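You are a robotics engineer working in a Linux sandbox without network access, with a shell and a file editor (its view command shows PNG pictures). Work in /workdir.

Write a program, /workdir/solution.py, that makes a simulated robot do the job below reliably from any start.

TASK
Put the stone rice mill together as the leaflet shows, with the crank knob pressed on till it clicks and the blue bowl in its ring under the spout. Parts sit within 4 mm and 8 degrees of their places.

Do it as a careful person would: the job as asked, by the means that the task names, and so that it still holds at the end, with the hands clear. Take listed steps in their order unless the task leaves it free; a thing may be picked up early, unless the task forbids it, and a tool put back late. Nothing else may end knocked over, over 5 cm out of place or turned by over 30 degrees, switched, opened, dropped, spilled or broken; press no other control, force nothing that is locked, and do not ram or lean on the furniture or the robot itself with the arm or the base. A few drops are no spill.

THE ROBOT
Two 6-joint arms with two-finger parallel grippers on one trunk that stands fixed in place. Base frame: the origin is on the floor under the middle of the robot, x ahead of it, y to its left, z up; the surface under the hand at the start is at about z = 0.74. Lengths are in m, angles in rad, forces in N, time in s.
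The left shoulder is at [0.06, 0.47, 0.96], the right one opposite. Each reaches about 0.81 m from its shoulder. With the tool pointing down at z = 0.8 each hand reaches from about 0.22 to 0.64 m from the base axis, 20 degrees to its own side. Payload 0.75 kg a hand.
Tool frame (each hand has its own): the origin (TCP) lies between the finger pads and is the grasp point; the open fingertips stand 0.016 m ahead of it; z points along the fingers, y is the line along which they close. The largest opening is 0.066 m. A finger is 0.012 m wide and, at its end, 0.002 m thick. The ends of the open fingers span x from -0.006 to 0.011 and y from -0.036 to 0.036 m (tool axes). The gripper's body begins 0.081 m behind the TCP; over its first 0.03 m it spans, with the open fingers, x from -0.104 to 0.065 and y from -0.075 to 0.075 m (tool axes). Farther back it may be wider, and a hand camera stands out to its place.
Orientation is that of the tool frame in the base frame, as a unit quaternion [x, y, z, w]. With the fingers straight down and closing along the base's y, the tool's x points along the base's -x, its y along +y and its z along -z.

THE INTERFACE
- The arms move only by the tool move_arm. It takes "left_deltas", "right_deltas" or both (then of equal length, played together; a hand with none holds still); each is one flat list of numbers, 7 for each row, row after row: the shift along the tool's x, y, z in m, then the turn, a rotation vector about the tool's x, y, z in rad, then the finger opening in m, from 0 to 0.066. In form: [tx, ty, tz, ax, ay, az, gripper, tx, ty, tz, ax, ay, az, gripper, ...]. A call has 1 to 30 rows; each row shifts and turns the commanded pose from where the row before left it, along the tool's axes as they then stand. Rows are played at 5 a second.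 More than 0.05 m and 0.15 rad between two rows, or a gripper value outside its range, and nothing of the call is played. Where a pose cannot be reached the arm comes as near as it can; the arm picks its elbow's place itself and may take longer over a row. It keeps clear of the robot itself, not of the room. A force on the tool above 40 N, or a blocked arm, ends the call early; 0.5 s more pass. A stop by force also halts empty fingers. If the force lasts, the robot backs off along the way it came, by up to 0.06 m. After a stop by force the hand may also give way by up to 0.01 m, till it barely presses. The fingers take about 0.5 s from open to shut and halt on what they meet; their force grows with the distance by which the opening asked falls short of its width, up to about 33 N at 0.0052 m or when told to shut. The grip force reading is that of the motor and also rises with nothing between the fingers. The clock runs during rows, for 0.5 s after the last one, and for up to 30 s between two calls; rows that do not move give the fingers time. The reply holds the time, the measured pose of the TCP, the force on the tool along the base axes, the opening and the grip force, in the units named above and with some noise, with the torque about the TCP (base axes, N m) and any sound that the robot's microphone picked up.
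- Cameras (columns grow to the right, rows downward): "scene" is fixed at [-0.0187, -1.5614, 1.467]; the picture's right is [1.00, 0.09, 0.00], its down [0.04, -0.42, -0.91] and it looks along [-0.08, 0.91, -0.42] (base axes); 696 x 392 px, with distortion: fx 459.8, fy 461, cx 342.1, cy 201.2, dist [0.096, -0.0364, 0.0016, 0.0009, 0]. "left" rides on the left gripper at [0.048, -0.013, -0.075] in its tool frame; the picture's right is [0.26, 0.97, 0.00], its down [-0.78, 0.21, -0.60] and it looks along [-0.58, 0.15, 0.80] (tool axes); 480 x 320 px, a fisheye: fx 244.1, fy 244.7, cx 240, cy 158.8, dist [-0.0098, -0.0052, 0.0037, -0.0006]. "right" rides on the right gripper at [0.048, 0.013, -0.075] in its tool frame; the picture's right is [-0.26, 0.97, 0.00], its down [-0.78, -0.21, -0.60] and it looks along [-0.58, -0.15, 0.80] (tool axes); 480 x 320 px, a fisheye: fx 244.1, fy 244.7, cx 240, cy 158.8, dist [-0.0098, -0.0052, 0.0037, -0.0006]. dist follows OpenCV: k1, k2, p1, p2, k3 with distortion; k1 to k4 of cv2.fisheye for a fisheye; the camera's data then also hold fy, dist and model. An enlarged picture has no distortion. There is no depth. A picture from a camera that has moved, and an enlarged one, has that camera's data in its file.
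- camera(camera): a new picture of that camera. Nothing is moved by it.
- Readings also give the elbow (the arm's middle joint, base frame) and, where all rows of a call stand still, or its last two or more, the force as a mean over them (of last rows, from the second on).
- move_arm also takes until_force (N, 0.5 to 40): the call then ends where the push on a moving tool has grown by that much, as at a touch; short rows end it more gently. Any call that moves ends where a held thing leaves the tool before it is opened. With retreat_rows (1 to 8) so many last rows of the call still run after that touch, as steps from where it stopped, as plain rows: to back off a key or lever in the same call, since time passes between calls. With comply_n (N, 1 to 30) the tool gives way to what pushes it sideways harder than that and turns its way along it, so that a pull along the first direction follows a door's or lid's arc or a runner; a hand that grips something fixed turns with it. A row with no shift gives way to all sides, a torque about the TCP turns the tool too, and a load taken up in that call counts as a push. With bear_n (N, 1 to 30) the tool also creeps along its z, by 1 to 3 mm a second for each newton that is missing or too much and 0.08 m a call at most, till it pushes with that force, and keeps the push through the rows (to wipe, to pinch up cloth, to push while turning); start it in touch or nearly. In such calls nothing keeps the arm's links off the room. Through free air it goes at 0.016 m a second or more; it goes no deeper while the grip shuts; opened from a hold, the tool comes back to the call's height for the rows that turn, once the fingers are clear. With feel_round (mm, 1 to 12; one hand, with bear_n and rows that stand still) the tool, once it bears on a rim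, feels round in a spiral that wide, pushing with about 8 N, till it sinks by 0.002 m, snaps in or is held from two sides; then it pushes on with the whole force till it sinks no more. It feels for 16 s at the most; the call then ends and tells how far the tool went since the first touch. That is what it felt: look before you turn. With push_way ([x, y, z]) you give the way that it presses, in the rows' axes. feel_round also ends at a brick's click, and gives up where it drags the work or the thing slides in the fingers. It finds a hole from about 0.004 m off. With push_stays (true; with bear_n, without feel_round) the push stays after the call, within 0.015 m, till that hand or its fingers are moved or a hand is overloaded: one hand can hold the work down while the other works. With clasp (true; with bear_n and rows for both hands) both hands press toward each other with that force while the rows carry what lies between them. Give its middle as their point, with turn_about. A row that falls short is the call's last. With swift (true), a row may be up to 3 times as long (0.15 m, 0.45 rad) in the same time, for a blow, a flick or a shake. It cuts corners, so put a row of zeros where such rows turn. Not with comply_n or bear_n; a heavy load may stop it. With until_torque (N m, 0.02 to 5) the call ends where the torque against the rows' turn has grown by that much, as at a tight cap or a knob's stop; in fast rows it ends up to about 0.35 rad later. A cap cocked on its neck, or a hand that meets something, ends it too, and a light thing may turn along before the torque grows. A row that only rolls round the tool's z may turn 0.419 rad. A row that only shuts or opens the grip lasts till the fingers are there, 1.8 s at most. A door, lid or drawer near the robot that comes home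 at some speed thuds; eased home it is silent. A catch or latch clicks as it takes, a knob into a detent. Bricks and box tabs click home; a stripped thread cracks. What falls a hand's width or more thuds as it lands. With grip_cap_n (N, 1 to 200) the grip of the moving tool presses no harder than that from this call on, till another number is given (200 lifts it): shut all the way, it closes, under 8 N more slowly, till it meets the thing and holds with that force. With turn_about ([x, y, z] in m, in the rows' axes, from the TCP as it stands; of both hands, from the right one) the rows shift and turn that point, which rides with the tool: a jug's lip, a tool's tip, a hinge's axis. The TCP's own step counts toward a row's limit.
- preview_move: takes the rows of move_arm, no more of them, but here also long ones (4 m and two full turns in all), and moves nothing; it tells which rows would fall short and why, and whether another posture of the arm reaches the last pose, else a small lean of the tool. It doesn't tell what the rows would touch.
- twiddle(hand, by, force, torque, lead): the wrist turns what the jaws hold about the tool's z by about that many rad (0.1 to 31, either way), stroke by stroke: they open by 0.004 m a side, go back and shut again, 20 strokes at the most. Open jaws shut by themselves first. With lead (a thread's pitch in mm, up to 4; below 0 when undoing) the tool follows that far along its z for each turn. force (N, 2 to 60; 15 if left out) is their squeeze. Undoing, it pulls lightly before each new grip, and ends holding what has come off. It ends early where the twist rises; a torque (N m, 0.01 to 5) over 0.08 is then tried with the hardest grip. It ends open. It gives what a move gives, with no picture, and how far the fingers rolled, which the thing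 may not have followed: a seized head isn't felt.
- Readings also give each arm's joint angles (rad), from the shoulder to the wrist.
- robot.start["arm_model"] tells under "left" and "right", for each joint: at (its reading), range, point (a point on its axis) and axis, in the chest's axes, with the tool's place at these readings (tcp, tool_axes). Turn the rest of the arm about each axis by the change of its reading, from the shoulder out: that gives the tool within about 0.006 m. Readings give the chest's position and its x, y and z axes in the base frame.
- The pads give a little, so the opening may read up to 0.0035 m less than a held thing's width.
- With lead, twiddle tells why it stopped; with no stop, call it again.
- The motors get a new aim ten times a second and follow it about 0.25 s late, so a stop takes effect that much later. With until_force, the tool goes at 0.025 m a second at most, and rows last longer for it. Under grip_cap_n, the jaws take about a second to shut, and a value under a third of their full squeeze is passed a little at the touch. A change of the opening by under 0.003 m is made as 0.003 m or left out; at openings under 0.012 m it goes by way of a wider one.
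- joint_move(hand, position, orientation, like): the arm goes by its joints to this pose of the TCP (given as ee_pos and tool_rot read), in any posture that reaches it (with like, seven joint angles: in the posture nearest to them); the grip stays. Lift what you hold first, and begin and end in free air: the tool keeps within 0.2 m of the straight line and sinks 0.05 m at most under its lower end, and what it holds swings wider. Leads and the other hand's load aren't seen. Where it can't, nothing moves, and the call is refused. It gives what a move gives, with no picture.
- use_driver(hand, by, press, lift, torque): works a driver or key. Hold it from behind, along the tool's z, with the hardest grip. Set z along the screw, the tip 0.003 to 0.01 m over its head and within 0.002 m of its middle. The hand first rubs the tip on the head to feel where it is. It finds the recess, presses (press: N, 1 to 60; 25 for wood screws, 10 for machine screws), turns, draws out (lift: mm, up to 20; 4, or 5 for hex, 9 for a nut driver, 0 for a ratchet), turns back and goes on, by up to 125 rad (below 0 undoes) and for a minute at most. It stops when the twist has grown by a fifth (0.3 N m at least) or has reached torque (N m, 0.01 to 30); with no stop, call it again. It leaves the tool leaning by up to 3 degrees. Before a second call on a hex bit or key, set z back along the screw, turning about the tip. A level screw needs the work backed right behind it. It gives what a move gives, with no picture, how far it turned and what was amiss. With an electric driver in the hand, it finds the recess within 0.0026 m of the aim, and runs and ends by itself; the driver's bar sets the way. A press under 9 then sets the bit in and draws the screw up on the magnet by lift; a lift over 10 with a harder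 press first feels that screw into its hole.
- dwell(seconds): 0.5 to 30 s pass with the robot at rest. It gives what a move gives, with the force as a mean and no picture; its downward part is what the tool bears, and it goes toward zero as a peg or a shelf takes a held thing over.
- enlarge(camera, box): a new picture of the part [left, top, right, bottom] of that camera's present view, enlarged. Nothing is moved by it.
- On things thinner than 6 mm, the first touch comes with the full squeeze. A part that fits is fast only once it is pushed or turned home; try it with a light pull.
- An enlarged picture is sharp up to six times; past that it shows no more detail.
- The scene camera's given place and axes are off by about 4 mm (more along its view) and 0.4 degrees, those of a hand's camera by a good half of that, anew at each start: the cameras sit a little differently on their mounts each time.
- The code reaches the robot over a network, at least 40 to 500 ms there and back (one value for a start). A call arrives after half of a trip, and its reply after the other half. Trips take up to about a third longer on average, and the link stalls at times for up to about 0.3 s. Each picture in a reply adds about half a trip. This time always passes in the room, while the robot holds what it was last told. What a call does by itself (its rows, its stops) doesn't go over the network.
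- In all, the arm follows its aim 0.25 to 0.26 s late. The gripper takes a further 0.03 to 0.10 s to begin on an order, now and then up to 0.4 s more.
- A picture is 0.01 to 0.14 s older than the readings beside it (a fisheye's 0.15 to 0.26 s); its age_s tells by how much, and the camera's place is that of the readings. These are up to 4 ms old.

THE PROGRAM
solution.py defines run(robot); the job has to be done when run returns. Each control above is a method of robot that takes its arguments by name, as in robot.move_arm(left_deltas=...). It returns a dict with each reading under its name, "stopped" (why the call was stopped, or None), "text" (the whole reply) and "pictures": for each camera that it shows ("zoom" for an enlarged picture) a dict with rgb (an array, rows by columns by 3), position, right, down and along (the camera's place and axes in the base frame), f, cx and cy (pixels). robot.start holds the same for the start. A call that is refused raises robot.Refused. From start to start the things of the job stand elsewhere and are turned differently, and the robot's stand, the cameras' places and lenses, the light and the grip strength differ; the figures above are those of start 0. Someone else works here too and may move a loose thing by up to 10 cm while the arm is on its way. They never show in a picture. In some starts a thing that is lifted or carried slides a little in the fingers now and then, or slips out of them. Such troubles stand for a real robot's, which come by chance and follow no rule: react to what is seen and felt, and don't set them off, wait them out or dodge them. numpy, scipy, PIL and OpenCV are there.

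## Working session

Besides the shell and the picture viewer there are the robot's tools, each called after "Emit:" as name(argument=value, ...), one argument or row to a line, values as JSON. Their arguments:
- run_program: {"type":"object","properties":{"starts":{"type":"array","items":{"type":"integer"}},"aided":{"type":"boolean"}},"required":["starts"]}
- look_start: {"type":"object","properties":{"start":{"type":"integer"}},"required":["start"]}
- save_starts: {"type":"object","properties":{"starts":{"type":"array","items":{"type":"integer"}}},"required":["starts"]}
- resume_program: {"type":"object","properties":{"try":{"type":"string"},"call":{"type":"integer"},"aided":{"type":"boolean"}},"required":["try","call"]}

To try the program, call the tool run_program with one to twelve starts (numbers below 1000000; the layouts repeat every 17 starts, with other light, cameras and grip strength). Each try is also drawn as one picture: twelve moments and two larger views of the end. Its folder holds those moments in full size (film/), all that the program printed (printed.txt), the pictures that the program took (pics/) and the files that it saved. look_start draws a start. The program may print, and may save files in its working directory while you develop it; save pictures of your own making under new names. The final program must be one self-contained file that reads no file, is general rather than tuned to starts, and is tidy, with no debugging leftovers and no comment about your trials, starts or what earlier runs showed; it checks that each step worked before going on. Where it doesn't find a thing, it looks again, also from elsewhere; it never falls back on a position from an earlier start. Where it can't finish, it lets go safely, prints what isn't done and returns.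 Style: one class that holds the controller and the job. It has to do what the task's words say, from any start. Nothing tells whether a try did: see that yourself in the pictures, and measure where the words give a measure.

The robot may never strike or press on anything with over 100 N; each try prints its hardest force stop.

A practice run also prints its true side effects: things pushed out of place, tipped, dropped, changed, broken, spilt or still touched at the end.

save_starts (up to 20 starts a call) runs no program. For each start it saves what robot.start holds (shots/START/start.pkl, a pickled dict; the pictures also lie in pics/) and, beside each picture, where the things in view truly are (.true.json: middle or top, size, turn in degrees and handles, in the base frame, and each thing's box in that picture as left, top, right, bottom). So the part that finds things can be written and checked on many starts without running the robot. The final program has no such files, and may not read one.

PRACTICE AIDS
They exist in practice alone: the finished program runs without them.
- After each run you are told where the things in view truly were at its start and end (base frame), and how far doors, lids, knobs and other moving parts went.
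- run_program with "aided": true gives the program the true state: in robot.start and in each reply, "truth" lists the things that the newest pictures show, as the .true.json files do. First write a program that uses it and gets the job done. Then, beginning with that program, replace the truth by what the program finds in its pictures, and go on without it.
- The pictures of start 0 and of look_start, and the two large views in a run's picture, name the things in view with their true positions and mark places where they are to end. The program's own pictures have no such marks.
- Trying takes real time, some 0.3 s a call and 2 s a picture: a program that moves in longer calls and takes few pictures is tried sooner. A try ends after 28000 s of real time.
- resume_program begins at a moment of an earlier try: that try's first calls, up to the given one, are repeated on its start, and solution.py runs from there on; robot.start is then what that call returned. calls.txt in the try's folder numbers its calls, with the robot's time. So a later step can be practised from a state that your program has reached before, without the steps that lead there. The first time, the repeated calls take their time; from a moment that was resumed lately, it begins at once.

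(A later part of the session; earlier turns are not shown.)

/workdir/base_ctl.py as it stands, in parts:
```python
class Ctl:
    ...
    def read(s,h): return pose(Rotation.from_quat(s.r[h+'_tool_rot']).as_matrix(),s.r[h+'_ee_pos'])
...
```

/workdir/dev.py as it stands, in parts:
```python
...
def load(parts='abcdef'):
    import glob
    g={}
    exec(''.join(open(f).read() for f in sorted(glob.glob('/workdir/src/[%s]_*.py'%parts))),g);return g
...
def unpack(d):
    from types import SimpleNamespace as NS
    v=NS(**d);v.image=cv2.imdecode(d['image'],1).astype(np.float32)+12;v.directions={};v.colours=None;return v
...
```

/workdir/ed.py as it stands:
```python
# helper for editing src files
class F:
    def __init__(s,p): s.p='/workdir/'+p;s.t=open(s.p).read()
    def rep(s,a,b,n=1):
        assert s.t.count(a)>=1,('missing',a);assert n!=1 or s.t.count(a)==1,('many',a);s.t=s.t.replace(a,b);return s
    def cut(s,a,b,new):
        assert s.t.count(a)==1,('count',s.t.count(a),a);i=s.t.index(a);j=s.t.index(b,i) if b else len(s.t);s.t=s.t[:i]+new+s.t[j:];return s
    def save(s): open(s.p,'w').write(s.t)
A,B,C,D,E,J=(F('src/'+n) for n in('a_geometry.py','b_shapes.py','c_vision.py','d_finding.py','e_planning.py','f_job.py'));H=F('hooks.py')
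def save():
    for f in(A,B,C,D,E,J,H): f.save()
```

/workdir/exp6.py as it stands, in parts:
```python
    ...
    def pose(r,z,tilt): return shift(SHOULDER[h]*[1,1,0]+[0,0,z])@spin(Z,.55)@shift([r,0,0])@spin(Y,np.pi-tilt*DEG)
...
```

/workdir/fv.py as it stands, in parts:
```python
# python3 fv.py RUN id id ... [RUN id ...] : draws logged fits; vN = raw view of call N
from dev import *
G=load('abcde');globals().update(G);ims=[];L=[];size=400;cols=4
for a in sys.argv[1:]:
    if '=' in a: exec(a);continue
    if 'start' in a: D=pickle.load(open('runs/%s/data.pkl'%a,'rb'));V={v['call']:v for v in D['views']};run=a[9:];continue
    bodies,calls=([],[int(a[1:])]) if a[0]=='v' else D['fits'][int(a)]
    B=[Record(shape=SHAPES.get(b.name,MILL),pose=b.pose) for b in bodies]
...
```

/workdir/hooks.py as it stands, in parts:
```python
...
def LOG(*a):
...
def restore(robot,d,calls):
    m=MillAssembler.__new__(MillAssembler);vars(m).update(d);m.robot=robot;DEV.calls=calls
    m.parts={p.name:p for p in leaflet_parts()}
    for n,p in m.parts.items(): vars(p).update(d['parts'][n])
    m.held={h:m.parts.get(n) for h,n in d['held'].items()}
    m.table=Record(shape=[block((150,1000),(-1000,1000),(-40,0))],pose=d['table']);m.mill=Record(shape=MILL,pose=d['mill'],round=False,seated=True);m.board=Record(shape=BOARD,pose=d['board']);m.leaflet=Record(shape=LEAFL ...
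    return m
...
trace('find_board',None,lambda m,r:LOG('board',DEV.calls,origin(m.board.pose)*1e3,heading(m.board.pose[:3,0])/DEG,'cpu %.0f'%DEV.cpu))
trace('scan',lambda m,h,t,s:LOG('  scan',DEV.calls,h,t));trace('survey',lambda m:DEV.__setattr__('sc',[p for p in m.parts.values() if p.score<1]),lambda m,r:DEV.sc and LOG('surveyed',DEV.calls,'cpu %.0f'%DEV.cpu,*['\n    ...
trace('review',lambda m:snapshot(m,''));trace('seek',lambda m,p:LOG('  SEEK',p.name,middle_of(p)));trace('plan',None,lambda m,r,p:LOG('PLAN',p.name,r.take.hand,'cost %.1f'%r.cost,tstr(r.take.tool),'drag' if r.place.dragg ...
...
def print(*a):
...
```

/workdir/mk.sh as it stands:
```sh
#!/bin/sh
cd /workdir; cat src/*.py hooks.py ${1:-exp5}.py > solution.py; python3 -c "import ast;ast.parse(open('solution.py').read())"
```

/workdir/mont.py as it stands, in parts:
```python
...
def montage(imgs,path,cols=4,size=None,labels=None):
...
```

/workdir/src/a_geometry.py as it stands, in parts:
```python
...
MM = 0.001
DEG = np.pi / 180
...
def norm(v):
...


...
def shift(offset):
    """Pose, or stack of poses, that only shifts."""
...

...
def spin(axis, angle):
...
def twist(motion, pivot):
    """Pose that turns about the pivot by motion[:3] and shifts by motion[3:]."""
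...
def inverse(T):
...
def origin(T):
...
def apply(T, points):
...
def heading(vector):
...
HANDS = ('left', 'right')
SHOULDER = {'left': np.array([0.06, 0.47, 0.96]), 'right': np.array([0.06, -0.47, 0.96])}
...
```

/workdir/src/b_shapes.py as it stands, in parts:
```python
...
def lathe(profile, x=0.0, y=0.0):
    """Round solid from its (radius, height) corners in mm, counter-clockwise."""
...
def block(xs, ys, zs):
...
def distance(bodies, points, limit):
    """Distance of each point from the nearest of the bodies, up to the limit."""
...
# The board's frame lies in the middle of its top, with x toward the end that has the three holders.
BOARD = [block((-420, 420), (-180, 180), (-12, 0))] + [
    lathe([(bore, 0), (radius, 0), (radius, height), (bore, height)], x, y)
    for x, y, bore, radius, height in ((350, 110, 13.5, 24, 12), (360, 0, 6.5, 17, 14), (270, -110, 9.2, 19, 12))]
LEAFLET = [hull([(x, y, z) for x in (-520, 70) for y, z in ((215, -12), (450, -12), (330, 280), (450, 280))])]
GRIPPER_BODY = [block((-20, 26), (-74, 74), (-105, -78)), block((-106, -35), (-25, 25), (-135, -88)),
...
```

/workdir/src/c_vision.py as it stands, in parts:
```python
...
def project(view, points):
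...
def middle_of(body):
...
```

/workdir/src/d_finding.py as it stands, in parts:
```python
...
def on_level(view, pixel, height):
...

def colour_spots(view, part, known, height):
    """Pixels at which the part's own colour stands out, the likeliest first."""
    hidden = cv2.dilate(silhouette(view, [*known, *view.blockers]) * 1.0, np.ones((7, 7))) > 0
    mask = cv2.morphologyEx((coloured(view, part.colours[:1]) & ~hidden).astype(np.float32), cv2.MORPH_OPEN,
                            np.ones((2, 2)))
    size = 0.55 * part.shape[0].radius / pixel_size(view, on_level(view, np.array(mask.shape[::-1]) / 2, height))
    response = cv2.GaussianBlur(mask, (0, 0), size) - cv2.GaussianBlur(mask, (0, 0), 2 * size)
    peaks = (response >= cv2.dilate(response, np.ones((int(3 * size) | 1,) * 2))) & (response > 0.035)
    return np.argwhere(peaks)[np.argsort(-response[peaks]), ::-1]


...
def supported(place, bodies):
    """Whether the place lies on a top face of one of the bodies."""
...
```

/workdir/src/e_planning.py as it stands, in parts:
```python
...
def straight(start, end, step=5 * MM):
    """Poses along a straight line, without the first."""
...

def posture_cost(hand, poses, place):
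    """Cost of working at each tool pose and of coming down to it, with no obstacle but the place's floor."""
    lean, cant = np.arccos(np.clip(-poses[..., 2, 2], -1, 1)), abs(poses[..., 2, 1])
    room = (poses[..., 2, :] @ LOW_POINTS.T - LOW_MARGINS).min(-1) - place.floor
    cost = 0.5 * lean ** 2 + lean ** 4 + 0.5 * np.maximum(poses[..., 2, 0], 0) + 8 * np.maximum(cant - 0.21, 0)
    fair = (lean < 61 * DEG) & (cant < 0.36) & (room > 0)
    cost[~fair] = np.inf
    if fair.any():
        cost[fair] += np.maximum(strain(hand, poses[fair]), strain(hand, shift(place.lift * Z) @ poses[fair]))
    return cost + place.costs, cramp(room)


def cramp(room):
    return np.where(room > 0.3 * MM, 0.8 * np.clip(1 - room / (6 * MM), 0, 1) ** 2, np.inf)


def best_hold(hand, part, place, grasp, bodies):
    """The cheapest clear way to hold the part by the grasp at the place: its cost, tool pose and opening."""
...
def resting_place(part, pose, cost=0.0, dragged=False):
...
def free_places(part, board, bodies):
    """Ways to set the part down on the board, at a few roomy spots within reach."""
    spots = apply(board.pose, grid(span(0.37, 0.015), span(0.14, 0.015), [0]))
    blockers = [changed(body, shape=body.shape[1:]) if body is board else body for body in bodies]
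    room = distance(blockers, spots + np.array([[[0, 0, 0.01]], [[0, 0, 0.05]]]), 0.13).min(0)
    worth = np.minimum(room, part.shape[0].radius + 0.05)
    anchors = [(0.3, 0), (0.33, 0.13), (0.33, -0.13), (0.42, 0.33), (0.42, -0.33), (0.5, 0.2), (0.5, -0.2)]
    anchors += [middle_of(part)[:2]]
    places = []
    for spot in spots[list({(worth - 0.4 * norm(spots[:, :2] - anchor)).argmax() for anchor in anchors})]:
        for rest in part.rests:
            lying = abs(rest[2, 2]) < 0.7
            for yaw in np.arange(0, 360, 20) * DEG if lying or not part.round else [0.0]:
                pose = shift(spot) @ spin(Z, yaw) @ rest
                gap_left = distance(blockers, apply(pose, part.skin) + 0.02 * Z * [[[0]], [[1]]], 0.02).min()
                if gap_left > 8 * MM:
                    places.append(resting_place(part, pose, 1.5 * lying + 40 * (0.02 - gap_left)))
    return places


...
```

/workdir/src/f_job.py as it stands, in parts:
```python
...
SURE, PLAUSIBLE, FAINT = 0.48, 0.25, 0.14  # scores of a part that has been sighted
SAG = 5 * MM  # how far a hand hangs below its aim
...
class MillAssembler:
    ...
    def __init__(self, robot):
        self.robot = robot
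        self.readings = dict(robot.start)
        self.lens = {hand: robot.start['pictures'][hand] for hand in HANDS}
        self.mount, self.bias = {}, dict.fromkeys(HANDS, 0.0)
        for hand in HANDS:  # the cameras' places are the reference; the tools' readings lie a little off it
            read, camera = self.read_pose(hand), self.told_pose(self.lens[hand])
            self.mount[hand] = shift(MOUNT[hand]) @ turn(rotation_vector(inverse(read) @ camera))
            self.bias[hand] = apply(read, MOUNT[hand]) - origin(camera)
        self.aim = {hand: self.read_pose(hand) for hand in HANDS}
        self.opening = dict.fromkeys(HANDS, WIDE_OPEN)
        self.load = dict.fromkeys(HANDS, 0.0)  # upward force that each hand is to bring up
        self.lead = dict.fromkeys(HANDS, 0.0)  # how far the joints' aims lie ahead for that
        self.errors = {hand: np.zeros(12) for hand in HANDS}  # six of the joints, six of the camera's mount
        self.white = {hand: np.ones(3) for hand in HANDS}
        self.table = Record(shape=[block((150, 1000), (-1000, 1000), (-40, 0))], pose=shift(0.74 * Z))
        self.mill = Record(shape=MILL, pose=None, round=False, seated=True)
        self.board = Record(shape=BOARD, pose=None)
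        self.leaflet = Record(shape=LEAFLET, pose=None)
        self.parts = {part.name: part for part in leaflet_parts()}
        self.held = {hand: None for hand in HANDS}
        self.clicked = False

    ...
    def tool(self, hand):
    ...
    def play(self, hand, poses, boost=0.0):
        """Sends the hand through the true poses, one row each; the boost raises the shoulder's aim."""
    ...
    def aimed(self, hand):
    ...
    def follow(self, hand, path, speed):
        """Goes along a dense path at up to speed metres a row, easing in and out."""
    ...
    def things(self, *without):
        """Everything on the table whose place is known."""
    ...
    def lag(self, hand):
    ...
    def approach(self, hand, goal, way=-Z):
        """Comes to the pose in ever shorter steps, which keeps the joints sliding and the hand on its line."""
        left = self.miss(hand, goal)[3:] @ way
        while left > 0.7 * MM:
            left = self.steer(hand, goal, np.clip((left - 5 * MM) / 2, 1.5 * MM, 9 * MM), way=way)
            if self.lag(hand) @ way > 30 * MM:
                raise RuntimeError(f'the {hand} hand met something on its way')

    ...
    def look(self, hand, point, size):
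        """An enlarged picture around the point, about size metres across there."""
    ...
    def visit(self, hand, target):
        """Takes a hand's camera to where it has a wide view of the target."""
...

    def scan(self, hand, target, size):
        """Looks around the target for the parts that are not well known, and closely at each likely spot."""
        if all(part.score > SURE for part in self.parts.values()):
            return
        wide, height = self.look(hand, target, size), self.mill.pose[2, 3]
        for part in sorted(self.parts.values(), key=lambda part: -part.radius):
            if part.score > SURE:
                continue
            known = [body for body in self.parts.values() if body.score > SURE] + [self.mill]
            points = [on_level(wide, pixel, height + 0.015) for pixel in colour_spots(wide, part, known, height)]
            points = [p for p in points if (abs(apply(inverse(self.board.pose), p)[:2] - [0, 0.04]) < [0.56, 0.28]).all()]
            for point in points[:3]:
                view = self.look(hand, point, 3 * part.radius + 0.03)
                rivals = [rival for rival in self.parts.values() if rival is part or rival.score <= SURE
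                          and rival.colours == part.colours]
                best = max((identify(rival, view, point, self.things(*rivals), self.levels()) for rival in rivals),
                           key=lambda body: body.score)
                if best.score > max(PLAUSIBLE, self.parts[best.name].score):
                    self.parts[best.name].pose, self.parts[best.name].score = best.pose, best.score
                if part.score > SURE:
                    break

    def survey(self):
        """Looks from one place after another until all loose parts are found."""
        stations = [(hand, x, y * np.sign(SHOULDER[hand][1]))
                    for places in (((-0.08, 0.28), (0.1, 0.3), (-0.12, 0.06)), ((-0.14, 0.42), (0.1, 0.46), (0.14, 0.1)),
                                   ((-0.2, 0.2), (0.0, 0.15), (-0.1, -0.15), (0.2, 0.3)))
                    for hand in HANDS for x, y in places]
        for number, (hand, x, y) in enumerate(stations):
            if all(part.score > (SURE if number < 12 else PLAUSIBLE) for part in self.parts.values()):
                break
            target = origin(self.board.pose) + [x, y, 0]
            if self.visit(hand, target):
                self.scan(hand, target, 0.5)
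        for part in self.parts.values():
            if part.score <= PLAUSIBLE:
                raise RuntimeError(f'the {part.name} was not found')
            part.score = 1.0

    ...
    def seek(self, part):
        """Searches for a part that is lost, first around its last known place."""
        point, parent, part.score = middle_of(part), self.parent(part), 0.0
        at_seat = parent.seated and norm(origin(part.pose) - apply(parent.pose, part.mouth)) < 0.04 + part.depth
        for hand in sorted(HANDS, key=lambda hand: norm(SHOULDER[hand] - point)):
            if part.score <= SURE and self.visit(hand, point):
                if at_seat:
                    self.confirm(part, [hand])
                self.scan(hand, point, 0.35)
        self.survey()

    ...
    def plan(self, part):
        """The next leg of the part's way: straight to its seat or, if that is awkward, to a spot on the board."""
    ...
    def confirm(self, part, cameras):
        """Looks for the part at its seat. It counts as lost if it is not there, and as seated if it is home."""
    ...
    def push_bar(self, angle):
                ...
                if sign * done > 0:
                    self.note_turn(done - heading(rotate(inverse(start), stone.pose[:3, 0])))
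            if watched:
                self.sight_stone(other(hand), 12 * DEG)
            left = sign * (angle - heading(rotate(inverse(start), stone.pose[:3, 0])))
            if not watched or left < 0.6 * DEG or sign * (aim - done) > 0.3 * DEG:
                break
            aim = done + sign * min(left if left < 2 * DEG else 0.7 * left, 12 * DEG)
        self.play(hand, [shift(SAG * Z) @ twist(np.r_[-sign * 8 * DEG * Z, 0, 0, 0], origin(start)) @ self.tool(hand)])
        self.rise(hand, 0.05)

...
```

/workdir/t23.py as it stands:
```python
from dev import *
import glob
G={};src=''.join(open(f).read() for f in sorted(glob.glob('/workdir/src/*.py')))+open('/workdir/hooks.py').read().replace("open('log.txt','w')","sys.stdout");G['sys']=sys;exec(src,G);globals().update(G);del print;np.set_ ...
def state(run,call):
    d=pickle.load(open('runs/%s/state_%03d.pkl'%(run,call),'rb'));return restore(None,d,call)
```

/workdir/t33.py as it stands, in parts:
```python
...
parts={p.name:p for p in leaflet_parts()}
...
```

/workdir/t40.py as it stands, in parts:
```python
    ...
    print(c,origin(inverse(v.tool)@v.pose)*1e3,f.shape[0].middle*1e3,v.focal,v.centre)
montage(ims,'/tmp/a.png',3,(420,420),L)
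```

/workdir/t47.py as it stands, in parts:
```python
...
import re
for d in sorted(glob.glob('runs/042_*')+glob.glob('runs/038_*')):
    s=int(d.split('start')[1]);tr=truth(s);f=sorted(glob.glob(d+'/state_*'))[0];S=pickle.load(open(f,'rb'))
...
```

```bash
cd /workdir; export OMP_NUM_THREADS=1; cat > e1.py <<'E'
from ed import *
B.cut('BOARD = [block','LEAFLET =','''HOLDERS = [lathe([(bore, 0), (radius, 0), (radius, height), (bore, height)], x, y)
           for x, y, bore, radius, height in ((350, 110, 13.5, 24, 12), (360, 0, 6.5, 17, 14), (270, -110, 9.2, 19, 12))]
BOARD = [block((-420, 420), (-180, 180), (-12, 0)), *HOLDERS]
BOARD_WITH_MARGIN = [block((-423, 423), (-183, 183), (-12, 0)), *HOLDERS]
''')
J.rep("self.board = Record(shape=BOARD, pose=None)","self.board = Record(shape=BOARD_WITH_MARGIN, pose=None)")
H.rep("m.board=Record(shape=BOARD,","m.board=Record(shape=BOARD_WITH_MARGIN,")
E.rep("shape=body.shape[1:]) if body is board","shape=HOLDERS) if body is board")
J.rep("if self.lag(hand) @ way > 30 * MM:","if self.lag(hand) @ way > (40 if self.load[hand] else 13) * MM:")
J.rep('''        self.play(hand, [shift(SAG * Z) @ twist(np.r_[-sign * 8 * DEG * Z, 0, 0, 0], origin(start)) @ self.tool(hand)])
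''','''        back = shift(SAG * Z) @ twist(np.r_[-sign * 8 * DEG * Z, 0, 0, 0], origin(start)) @ self.tool(hand)
        self.follow(hand, straight(self.aimed(hand), back), 0.004)
''')
D.rep('''def colour_spots(view, part, known, height):
    """Pixels at which the part's own colour stands out, the likeliest first."""''','''def colour_spots(view, part, known, height, scale):
    """Points at a height where the part's colour stands out over that share of its size, the likeliest first."""''')
D.rep("size = 0.55 * part","size = scale * part")
D.rep("    return np.argwhere(peaks)[np.argsort(-response[peaks]), ::-1]","    return [on_level(view, pixel, height) for pixel in np.argwhere(peaks)[np.argsort(-response[peaks]), ::-1]]")
J.cut('''    def scan(self''','''                view = self.look(hand, point, 3 * part.radius + 0.03)''','''    def likely_spots(self, view, part, thorough):
        """Where the view shows the part's colour; if thorough, also at the fringes of larger things of that colour."""
        known, spots = [body for body in self.parts.values() if body.score > SURE] + [self.mill], []
        for scale, most in ((0.55, 3), (0.2, 9))[:1 + thorough]:
            for spot in colour_spots(view, part, known, self.mill.pose[2, 3] + 0.015, scale):
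                near_board = abs(apply(inverse(self.board.pose), spot)[:2] - [0, 0.04]) < [0.56 + 0.1 * thorough, 0.28]
                if near_board.all() and len(spots) < most and all(norm(spot - s) > 0.6 * part.radius for s in spots):
                    spots.append(spot)
        return spots

    def scan(self, hand, target, size, thorough):
        """Looks around the target for the parts that are not well known, and closely at each likely spot."""
        if all(part.score > SURE for part in self.parts.values()):
            return
        wide = self.look(hand, target, size)
        for part in sorted(self.parts.values(), key=lambda part: -part.radius):
            for point in self.likely_spots(wide, part, thorough) if part.score <= SURE else []:
''')
J.rep("self.scan(hand, target, 0.5)","self.scan(hand, target, 0.5, thorough=number >= 6)")
J.rep('''        for hand in sorted(HANDS, key=lambda hand: norm(SHOULDER[hand] - point)):
            if part.score <= SURE and self.visit(hand, point):
                if at_seat:
                    self.confirm(part, [hand])
                self.scan(hand, point, 0.35)
''','''        near, far = sorted(HANDS, key=lambda hand: norm(SHOULDER[hand] - point))
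        point[2] = point[2] if at_seat else self.mill.pose[2, 3]
        for hand, aside in ((near, 0 * X), (far, 0 * X), (near, Y), (near, -Y), (near, -X), (near, X)):
            if part.score <= SURE and self.visit(hand, point + 0.12 * aside):
                if at_seat and not aside.any():
                    self.confirm(part, [hand])
                self.scan(hand, point + 0.12 * aside, 0.4, thorough=True)
''')
H.rep("lambda m,h,t,s:LOG('  scan'","lambda m,h,t,s,**k:LOG('  scan'")
save()
E
python3 e1.py; cat > t46.py <<'E'
from t23 import *
m=state('042_start146',527);D=pickle.load(open('runs/042_start146/data.pkl','rb'));V={v['call']:v for v in D['views']}
ims=[];m.parts['hopper'].score=0
for c in (529,566,547,540):
    v=unpack(V[c]);p=m.parts['hopper']
    sp=m.likely_spots(v,p,True);im=np.clip(v.image-12,0,255).astype(np.uint8).copy()
    for i,s in enumerate(sp): cv2.putText(im,str(i),tuple(map(int,project(v,s))),0,.6,(255,0,255),2)
    ims.append(im)
montage(ims,'/tmp/a.png',4,(400,400),['']*4)
E
python3 t46.py; cat > t45.py <<'E'
from t23 import *
for run,name in [a.split(':') for a in sys.argv[1:]]:
    L=open('runs/%s/log.txt'%run).read().split('\n');snap=None;seen=0
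    for l in L:
        if l.startswith('SNAP'):
            snap=int(l.split()[1])
            if seen: break
        if l.startswith('PLAN '+name):
            print('was',l);seen=1
            if name!='peg': break
    m=state(run,snap)
    if name=='peg':
        S=[l for l in L[:L.index([l for l in L if l.startswith('PLAN')][0])] if l.startswith('   peg')][0].replace('[',' ').replace(']',' ').split()
        p=m.parts['peg'];p.seated=False;p.pose=shift(np.array(S[2:5],float)*MM)@spin(Z,float(S[6][1:])*DEG)@spin(Y,90*DEG*(float(S[5][1:])>45))@shift(-23*MM*Z)
    leg=m.plan(m.parts[name]);h=leg.take.hand
E
python3 t45.py 042_start149:peg 042_start136:peg 042_start138:peg 042_start145:peg 042_start151:peg 038_start120:peg 038_start130:peg 042_start151:knob 042_start141:bush 042_start138:pin 042_start146:hopper 038_start123:hopper 042_start149:hopper
```

```text
was PLAN peg right cost 4.4 36^ seat t=118 cpu 1.4
PLAN peg right cost 5.6 42^ seat t=151 cpu 1.4
was PLAN peg right cost 11.3 0 [ 0.33 -0.44  0.76] t=122 cpu 2.4
PLAN peg right cost 11.3 0 [ 0.33 -0.44  0.76] t=170 cpu 2.1
was PLAN peg right cost 12.8 2^ [ 0.48 -0.11  0.76] t=126 cpu 3.0
PLAN peg right cost 12.9 0 [ 0.48 -0.11  0.76] t=167 cpu 1.9
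was PLAN peg right cost 6.5 35^ seat t=154 cpu 1.5
PLAN peg right cost 6.6 35^ seat t=233 cpu 1.4
was PLAN peg right cost 7.4 39^ [0.36 0.05 0.75] t=131 cpu 5.4
PLAN peg right cost 7.8 35^ [0.36 0.05 0.75] t=183 cpu 4.0
was PLAN peg right cost 5.3 40^ seat t=160 cpu 1.4
PLAN peg right cost 5.6 35^ seat t=244 cpu 0.9
was PLAN peg right cost 11.7 5^ [ 0.29 -0.35  0.76] t=172 cpu 3.0
PLAN peg right cost 11.7 5^ [ 0.29 -0.35  0.76] t=225 cpu 1.7
was PLAN knob left cost 14.3 10^ [0.33 0.08 0.77] t=669 cpu 6.2
PLAN knob left cost 14.3 10^ [0.33 0.08 0.77] t=660 cpu 5.0
was PLAN bush right cost 5.1 35^ seat t=218 cpu 3.0
PLAN bush right cost 5.1 35^ seat t=207 cpu 2.7
was PLAN pin right cost 6.0 5 [ 0.51 -0.1   0.75] t=524 cpu 1.0
PLAN pin right cost 6.0 5 [ 0.51 -0.1   0.75] t=520 cpu 0.5
was PLAN hopper right cost 8.3 22 [ 0.3  -0.01  0.76] t=599 cpu 2.6
PLAN hopper right cost 8.3 22 [ 0.3  -0.01  0.76] t=595 cpu 2.0
was PLAN hopper right cost 10.2 32 [ 0.51 -0.21  0.77] t=807 cpu 3.6
PLAN hopper right cost 10.2 32 [ 0.51 -0.21  0.77] t=803 cpu 2.3
was PLAN hopper right cost 4.0 45 seat t=783 cpu 1.2
PLAN hopper right cost 4.0 45 seat t=779 cpu 1.0
```

View /tmp/a.png

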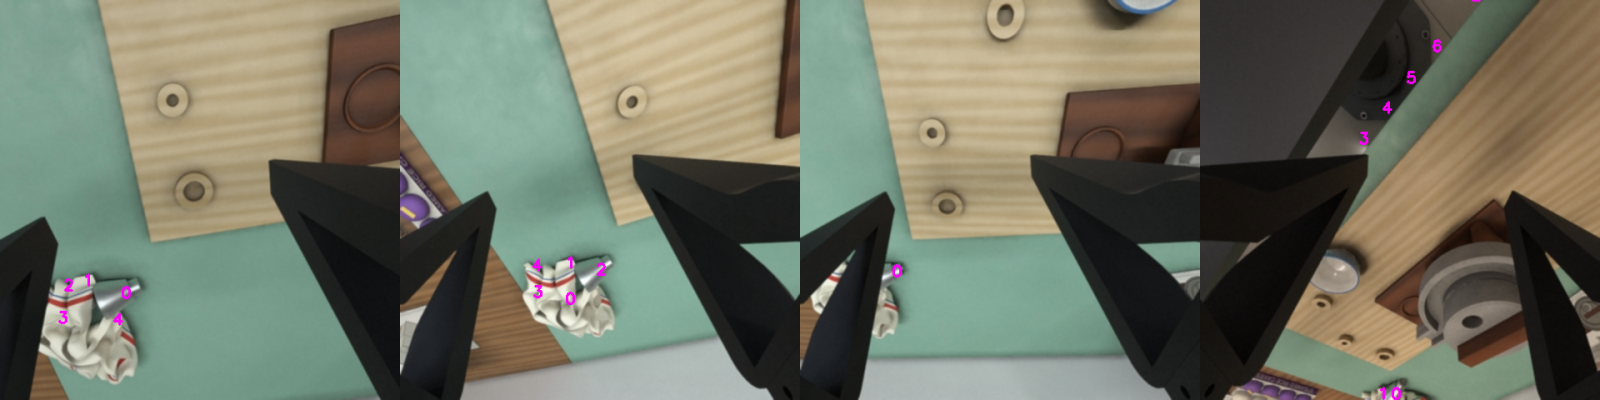

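```bash
cd /workdir; echo "042_start146 527" > resume.txt; ./mk.sh
```

```text
(no output)
```

Emit:
resume_program(
  try="042_start146",
  call=527,
)

```text
start 146: the program ran to its end; ended at 670 s after 20 calls; force stops 0; side effects: none; picture: runs/043_start146/film.png
truly, at the start (base frame, m): mill base middle [0.491, -0.099, 0.808], turned -90.0 degrees; pivot peg middle [0.492, -0.459, 0.775], turned -36.0 degrees; bronze bush middle [0.402, -0.388, 0.761], turned 126.0 degrees; top stone middle [0.497, 0.211, 0.782], turned 45.0 degrees; crank pin middle [0.453, -0.391, 0.797], turned -86.0 degrees; crank grip middle [0.295, 0.057, 0.779], turned 0.0 degrees; rice hopper middle [0.663, -0.427, 0.761], turned -92.0 degrees; small blue bowl middle [0.309, -0.217, 0.773], turned -177.0 degrees; crank knob middle [0.284, 0.227, 0.762], turned -82.0 degrees; mill board middle [0.451, -0.072, 0.753], turned -90.0 degrees
truly, at the end (base frame, m): mill base middle [0.491, -0.099, 0.808], turned -90.0 degrees; pivot peg middle [0.492, -0.042, 0.863], turned 7.0 degrees; bronze bush middle [0.492, -0.042, 0.873], turned 174.0 degrees; top stone middle [0.493, -0.024, 0.894], turned 89.0 degrees; crank pin middle [0.495, 0.041, 0.949], turned -177.0 degrees; crank grip middle [0.495, 0.041, 0.956], turned -105.0 degrees; rice hopper middle [0.704, -0.555, 0.761], turned 95.0 degrees; small blue bowl middle [0.309, -0.217, 0.773], turned -177.0 degrees; crank knob middle [0.495, 0.041, 0.996], turned 37.0 degrees; steamer cloth middle [0.772, -0.638, 0.766], its own corners [[0.665, -0.589, 0.756], [0.659, -0.688, 0.742], [0.813, -0.71, 0.74], [0.782, -0.583, 0.811]], 22% lying open; purple puto pack middle [0.446, -0.785,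 0.762], turned 3.0 degrees
```

```bash
cd /workdir; export OMP_NUM_THREADS=1; cut -c1-170 runs/043_start146/log.txt | head -40; python3 fv.py size=380 cols=4 043_start146 0 1
```

```text
  stone#0 c529 left 1.7 match 0.84
SNAP 529 
  SEEK hopper [ 0.55 -0.44  0.87]
  scan 532 right [ 0.55 -0.44  0.75]
    identify#1 hopper 0.11 [ 669.7 -609.9  760. ] t69 y-132 cpu 2.1
    identify#2 hopper 0.56 [ 705.8 -557.   760.9] t73 y-83 cpu 2.8
surveyed 535 cpu 0 
   hopper 1.00 [ 705.8 -557.   760.9] t73 y-83
  RAISE plan there is no way to carry the hopper
PRINT Trouble: there is no way to carry the hopper.
SNAP 537 
  SEEK hopper [ 0.71 -0.56  0.76]
  scan 538 right [ 0.71 -0.56  0.75]
    identify#3 hopper 0.10 [ 774.  -631.4  772.5] t0 y0 cpu 2.7
    identify#4 hopper 0.58 [ 706.3 -556.5  760.6] t73 y-83 cpu 2.6
surveyed 541 cpu 0 
   hopper 1.00 [ 706.3 -556.5  760.6] t73 y-83
  RAISE plan there is no way to carry the hopper
PRINT Trouble: there is no way to carry the hopper.
SNAP 543 
  SEEK hopper [ 0.71 -0.56  0.76]
  scan 544 right [ 0.71 -0.56  0.75]
    identify#5 hopper 0.10 [ 725.  -644.9  761.5] t74 y75 cpu 2.5
    identify#6 hopper 0.56 [ 706.4 -557.   760.1] t73 y-83 cpu 1.7
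surveyed 547 cpu 0 
   hopper 1.00 [ 706.4 -557.   760.1] t73 y-83
  RAISE plan there is no way to carry the hopper
PRINT Trouble: there is no way to carry the hopper.
n plan
    raise RuntimeError(f'there is no way to carry the {part.name}')
RuntimeError: there is no way to carry the hopper

During handling of the above exception, another exception occurred:

Traceback (most recent call last):
  File "solution.py", line 2003, in run
    try: m.run()
         ~~~~~^^
  File "solution.py", line 1865, in run
    while steps and self.persist(steps[0][1]):
```

View /tmp/a.png

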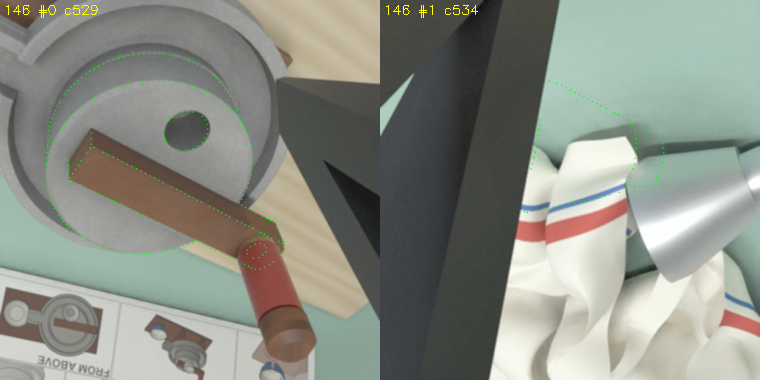

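```bash
cd /workdir; export OMP_NUM_THREADS=1; cat > t48.py <<'E'
from t23 import *
import inspect
G['LOG']=lambda *a:0
srcE=open('src/e_planning.py').read();f=srcE[srcE.index('def posture_cost'):srcE.index('def cramp')]
def setcant(c): exec(re.sub(r'cant < 0\.\d+','cant < %f'%c,f),G)
rng=np.random.default_rng(int(sys.argv[1]))
def tryplan(m,p):
    try: l=m.plan(p);return '%s %.1f cant %.0f'%(l.take.hand[0],l.cost,np.arcsin(abs(l.take.tool[2,1]))/DEG)
    except RuntimeError: return None
m=state('043_start146',537)
for c in(.36,.55,.72): setcant(c);print(c,tryplan(m,m.parts['hopper']))
runs=[d[5:] for d in glob.glob('runs/042_*')];n=0;res=[]
while n<int(sys.argv[2]):
    run=rng.choice(runs);name=rng.choice(['peg','bush','pin','grip','knob','hopper'])
    L=open('runs/%s/log.txt'%run).read().split('\n');snaps=[]
    for l in L:
        if l.startswith('SNAP'): snaps.append(int(l.split()[1]))
        if l.startswith('PLAN '+name): break
    if name=='peg':
        m=state(run,[int(l.split()[1]) for l in L if l.startswith('SNAP')][1]);p=m.parts[name];p.seated=False;base=np.array([.45,m.mill.pose[1,3]-.33,0])
    else: m=state(run,snaps[-1]);p=m.parts[name];base=middle_of(p)
    xy=base[:2]+rng.normal(0,.08,2);bodies=m.things(p)
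    z=m.mill.pose[2,3]-(0 if supported(np.r_[xy,m.mill.pose[2,3]],[m.board]) else .012)
    rest=[r for r in p.rests if abs(r[2,2])<.7][0] if rng.random()<.8 else p.rests[-1]
    p.pose=shift([*xy,z])@spin(Z,rng.uniform(0,7))@rest
    if xy[0]<.23 or distance(bodies,apply(p.pose,p.skin),.01).min()<-1.5*MM: continue
    n+=1;setcant(.36);a=tryplan(m,p);b=None
    if not a: setcant(.72);b=tryplan(m,p);print(run,name,xy.round(2),'r %.2f'%min(norm(xy-s[:2]) for s in SHOULDER.values()),'z %.3f'%z,'axis %.0f tilt %.0f'%(heading(p.pose[:3,2])/DEG,np.arccos(p.pose[2,2])/DEG),'gap %.0f'%(1e3*distance([x for x in bodies if x is not m.table and (x is not m.board or z<.745)],apply(p.pose,p.skin),.05).min()),b,flush=True)
    res.append((bool(a),bool(a or b)))
print(np.mean(res,0))
E
timeout 560 python3 t48.py 1 110
```

```text
0.36 None
0.55 None
0.72 None
042_start142 hopper [ 0.75 -0.23] r 0.73 z 0.740 axis 25 tilt 74 gap 29 None
042_start145 grip [0.52 0.24] r 0.51 z 0.752 axis 180 tilt 90 gap 8 None
042_start148 hopper [ 0.75 -0.39] r 0.69 z 0.740 axis 50 tilt 180 gap 27 None
042_start142 bush [ 0.78 -0.12] r 0.80 z 0.740 axis -37 tilt 90 gap 50 None
042_start138 hopper [ 0.67 -0.18] r 0.68 z 0.753 axis -72 tilt 74 gap 50 None
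042_start148 peg [ 0.39 -0.33] r 0.36 z 0.752 axis -174 tilt 90 gap 32 None
042_start139 hopper [ 0.62 -0.36] r 0.57 z 0.753 axis 25 tilt 180 gap 50 None
042_start149 hopper [ 0.75 -0.37] r 0.70 z 0.741 axis 10 tilt 74 gap 20 None
042_start141 peg [ 0.45 -0.23] r 0.46 z 0.753 axis -138 tilt 90 gap 7 None
042_start136 peg [ 0.53 -0.34] r 0.49 z 0.752 axis -6 tilt 90 gap 16 None
042_start149 grip [0.56 0.2 ] r 0.57 z 0.753 axis -4 tilt 90 gap 21 None
[0.9 0.9]
```

```bash
cd /workdir; export OMP_NUM_THREADS=1; cat > t49.py <<'E'
from t23 import *
G['LOG']=lambda *a:0
def case(run,name,xy,axis,which=1):
    L=open('runs/%s/log.txt'%run).read().split('\n');snaps=[]
    for l in L:
        if l.startswith('SNAP'): snaps.append(int(l.split()[1]))
        if l.startswith('PLAN '+name) and name!='peg': break
    m=state(run,snaps[1 if name=='peg' else -1]);p=m.parts[name];p.seated=False
    z=m.mill.pose[2,3]-(0 if supported(np.r_[xy,m.mill.pose[2,3]],[m.board]) else .012)
    p.pose=shift([*xy,z])@spin(Z,axis*DEG)@p.rests[which];bodies=m.things(p)
    print(run,name,xy,'mill',origin(m.mill.pose),[(q.name,(middle_of(q)[:2]).round(2).tolist()) for q in m.parts.values() if q is not p and norm(middle_of(q)[:2]-xy)<.15])
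    pl=resting_place(p,p.pose)
    for h in HANDS:
        c=sum(posture_cost(h,pl.poses@p.grasps.poses[:,None],pl)).min(1);ks=np.flatnonzero(c<np.inf)
        ok=[(k,best_hold(h,p,pl,p.grasps.poses[k],bodies).cost) for k in ks];ok=[(int(np.arccos(p.grasps.poses[k][2,2])/DEG),round(float(x),1)) for k,x in ok if x<np.inf]
        print('  ',h,len(ks),len(ok),sorted(set(a for a,b in ok)))
    return m,p
if __name__=='__main__':
    case('042_start148','peg',[.39,-.33],-174);case('042_start141','peg',[.45,-.23],-138);case('042_start136','peg',[.53,-.34],-6);case('042_start149','grip',[.56,.2],-4);case('042_start145','grip',[.52,.24],180)
    case('042_start138','hopper',[.67,-.18],-72);case('042_start139','hopper',[.62,-.36],25,2)
E
python3 t49.py
```

```text
042_start148 peg [0.39, -0.33] mill [ 0.546 -0.051  0.752] [('pin', [0.33, -0.37]), ('bowl', [0.36, -0.25])]
   left 0 0 []
   right 38 0 []
042_start141 peg [0.45, -0.23] mill [0.532 0.031 0.753] [('pin', [0.42, -0.23])]
   left 0 0 []
   right 36 0 []
042_start136 peg [0.53, -0.34] mill [ 0.481 -0.038  0.752] [('bush', [0.4, -0.33]), ('hopper', [0.52, -0.37])]
   left 0 0 []
   right 38 0 []
042_start149 grip [0.56, 0.2] mill [0.551 0.057 0.753] [('peg', [0.55, 0.06]), ('bush', [0.55, 0.06]), ('stone', [0.55, 0.06]), ('pin', [0.55, 0.14])]
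   left 80 0 []
   right 0 0 []
042_start145 grip [0.52, 0.24] mill [0.501 0.147 0.752] [('peg', [0.5, 0.15]), ('bush', [0.5, 0.15]), ('stone', [0.5, 0.15]), ('pin', [0.42, 0.15])]
   left 80 0 []
   right 0 0 []
042_start138 hopper [0.67, -0.18] mill [0.582 0.088 0.753] []
   left 0 0 []
   right 0 0 []
042_start139 hopper [0.62, -0.36] mill [ 0.541 -0.033  0.753] []
   left 0 0 []
   right 0 0 []
```

```bash
cd /workdir && rm -f resume.txt && ./mk.sh && wc -l solution.py src/*.py && cat mk.sh && ls runs | tail -20
```

```text
  2005 solution.py
   166 src/a_geometry.py
   230 src/b_shapes.py
   142 src/c_vision.py
   187 src/d_finding.py
   279 src/e_planning.py
   868 src/f_job.py
  3877 total
#!/bin/sh
cd /workdir; cat src/*.py hooks.py ${1:-exp5}.py > solution.py; python3 -c "import ast;ast.parse(open('solution.py').read())"
038_start129
038_start130
038_start133
038_start134
039_start111
040_start127
041_start127
042_start136
042_start138
042_start139
042_start141
042_start142
042_start144
042_start145
042_start146
042_start148
042_start149
042_start151
042_start152
043_start146
```

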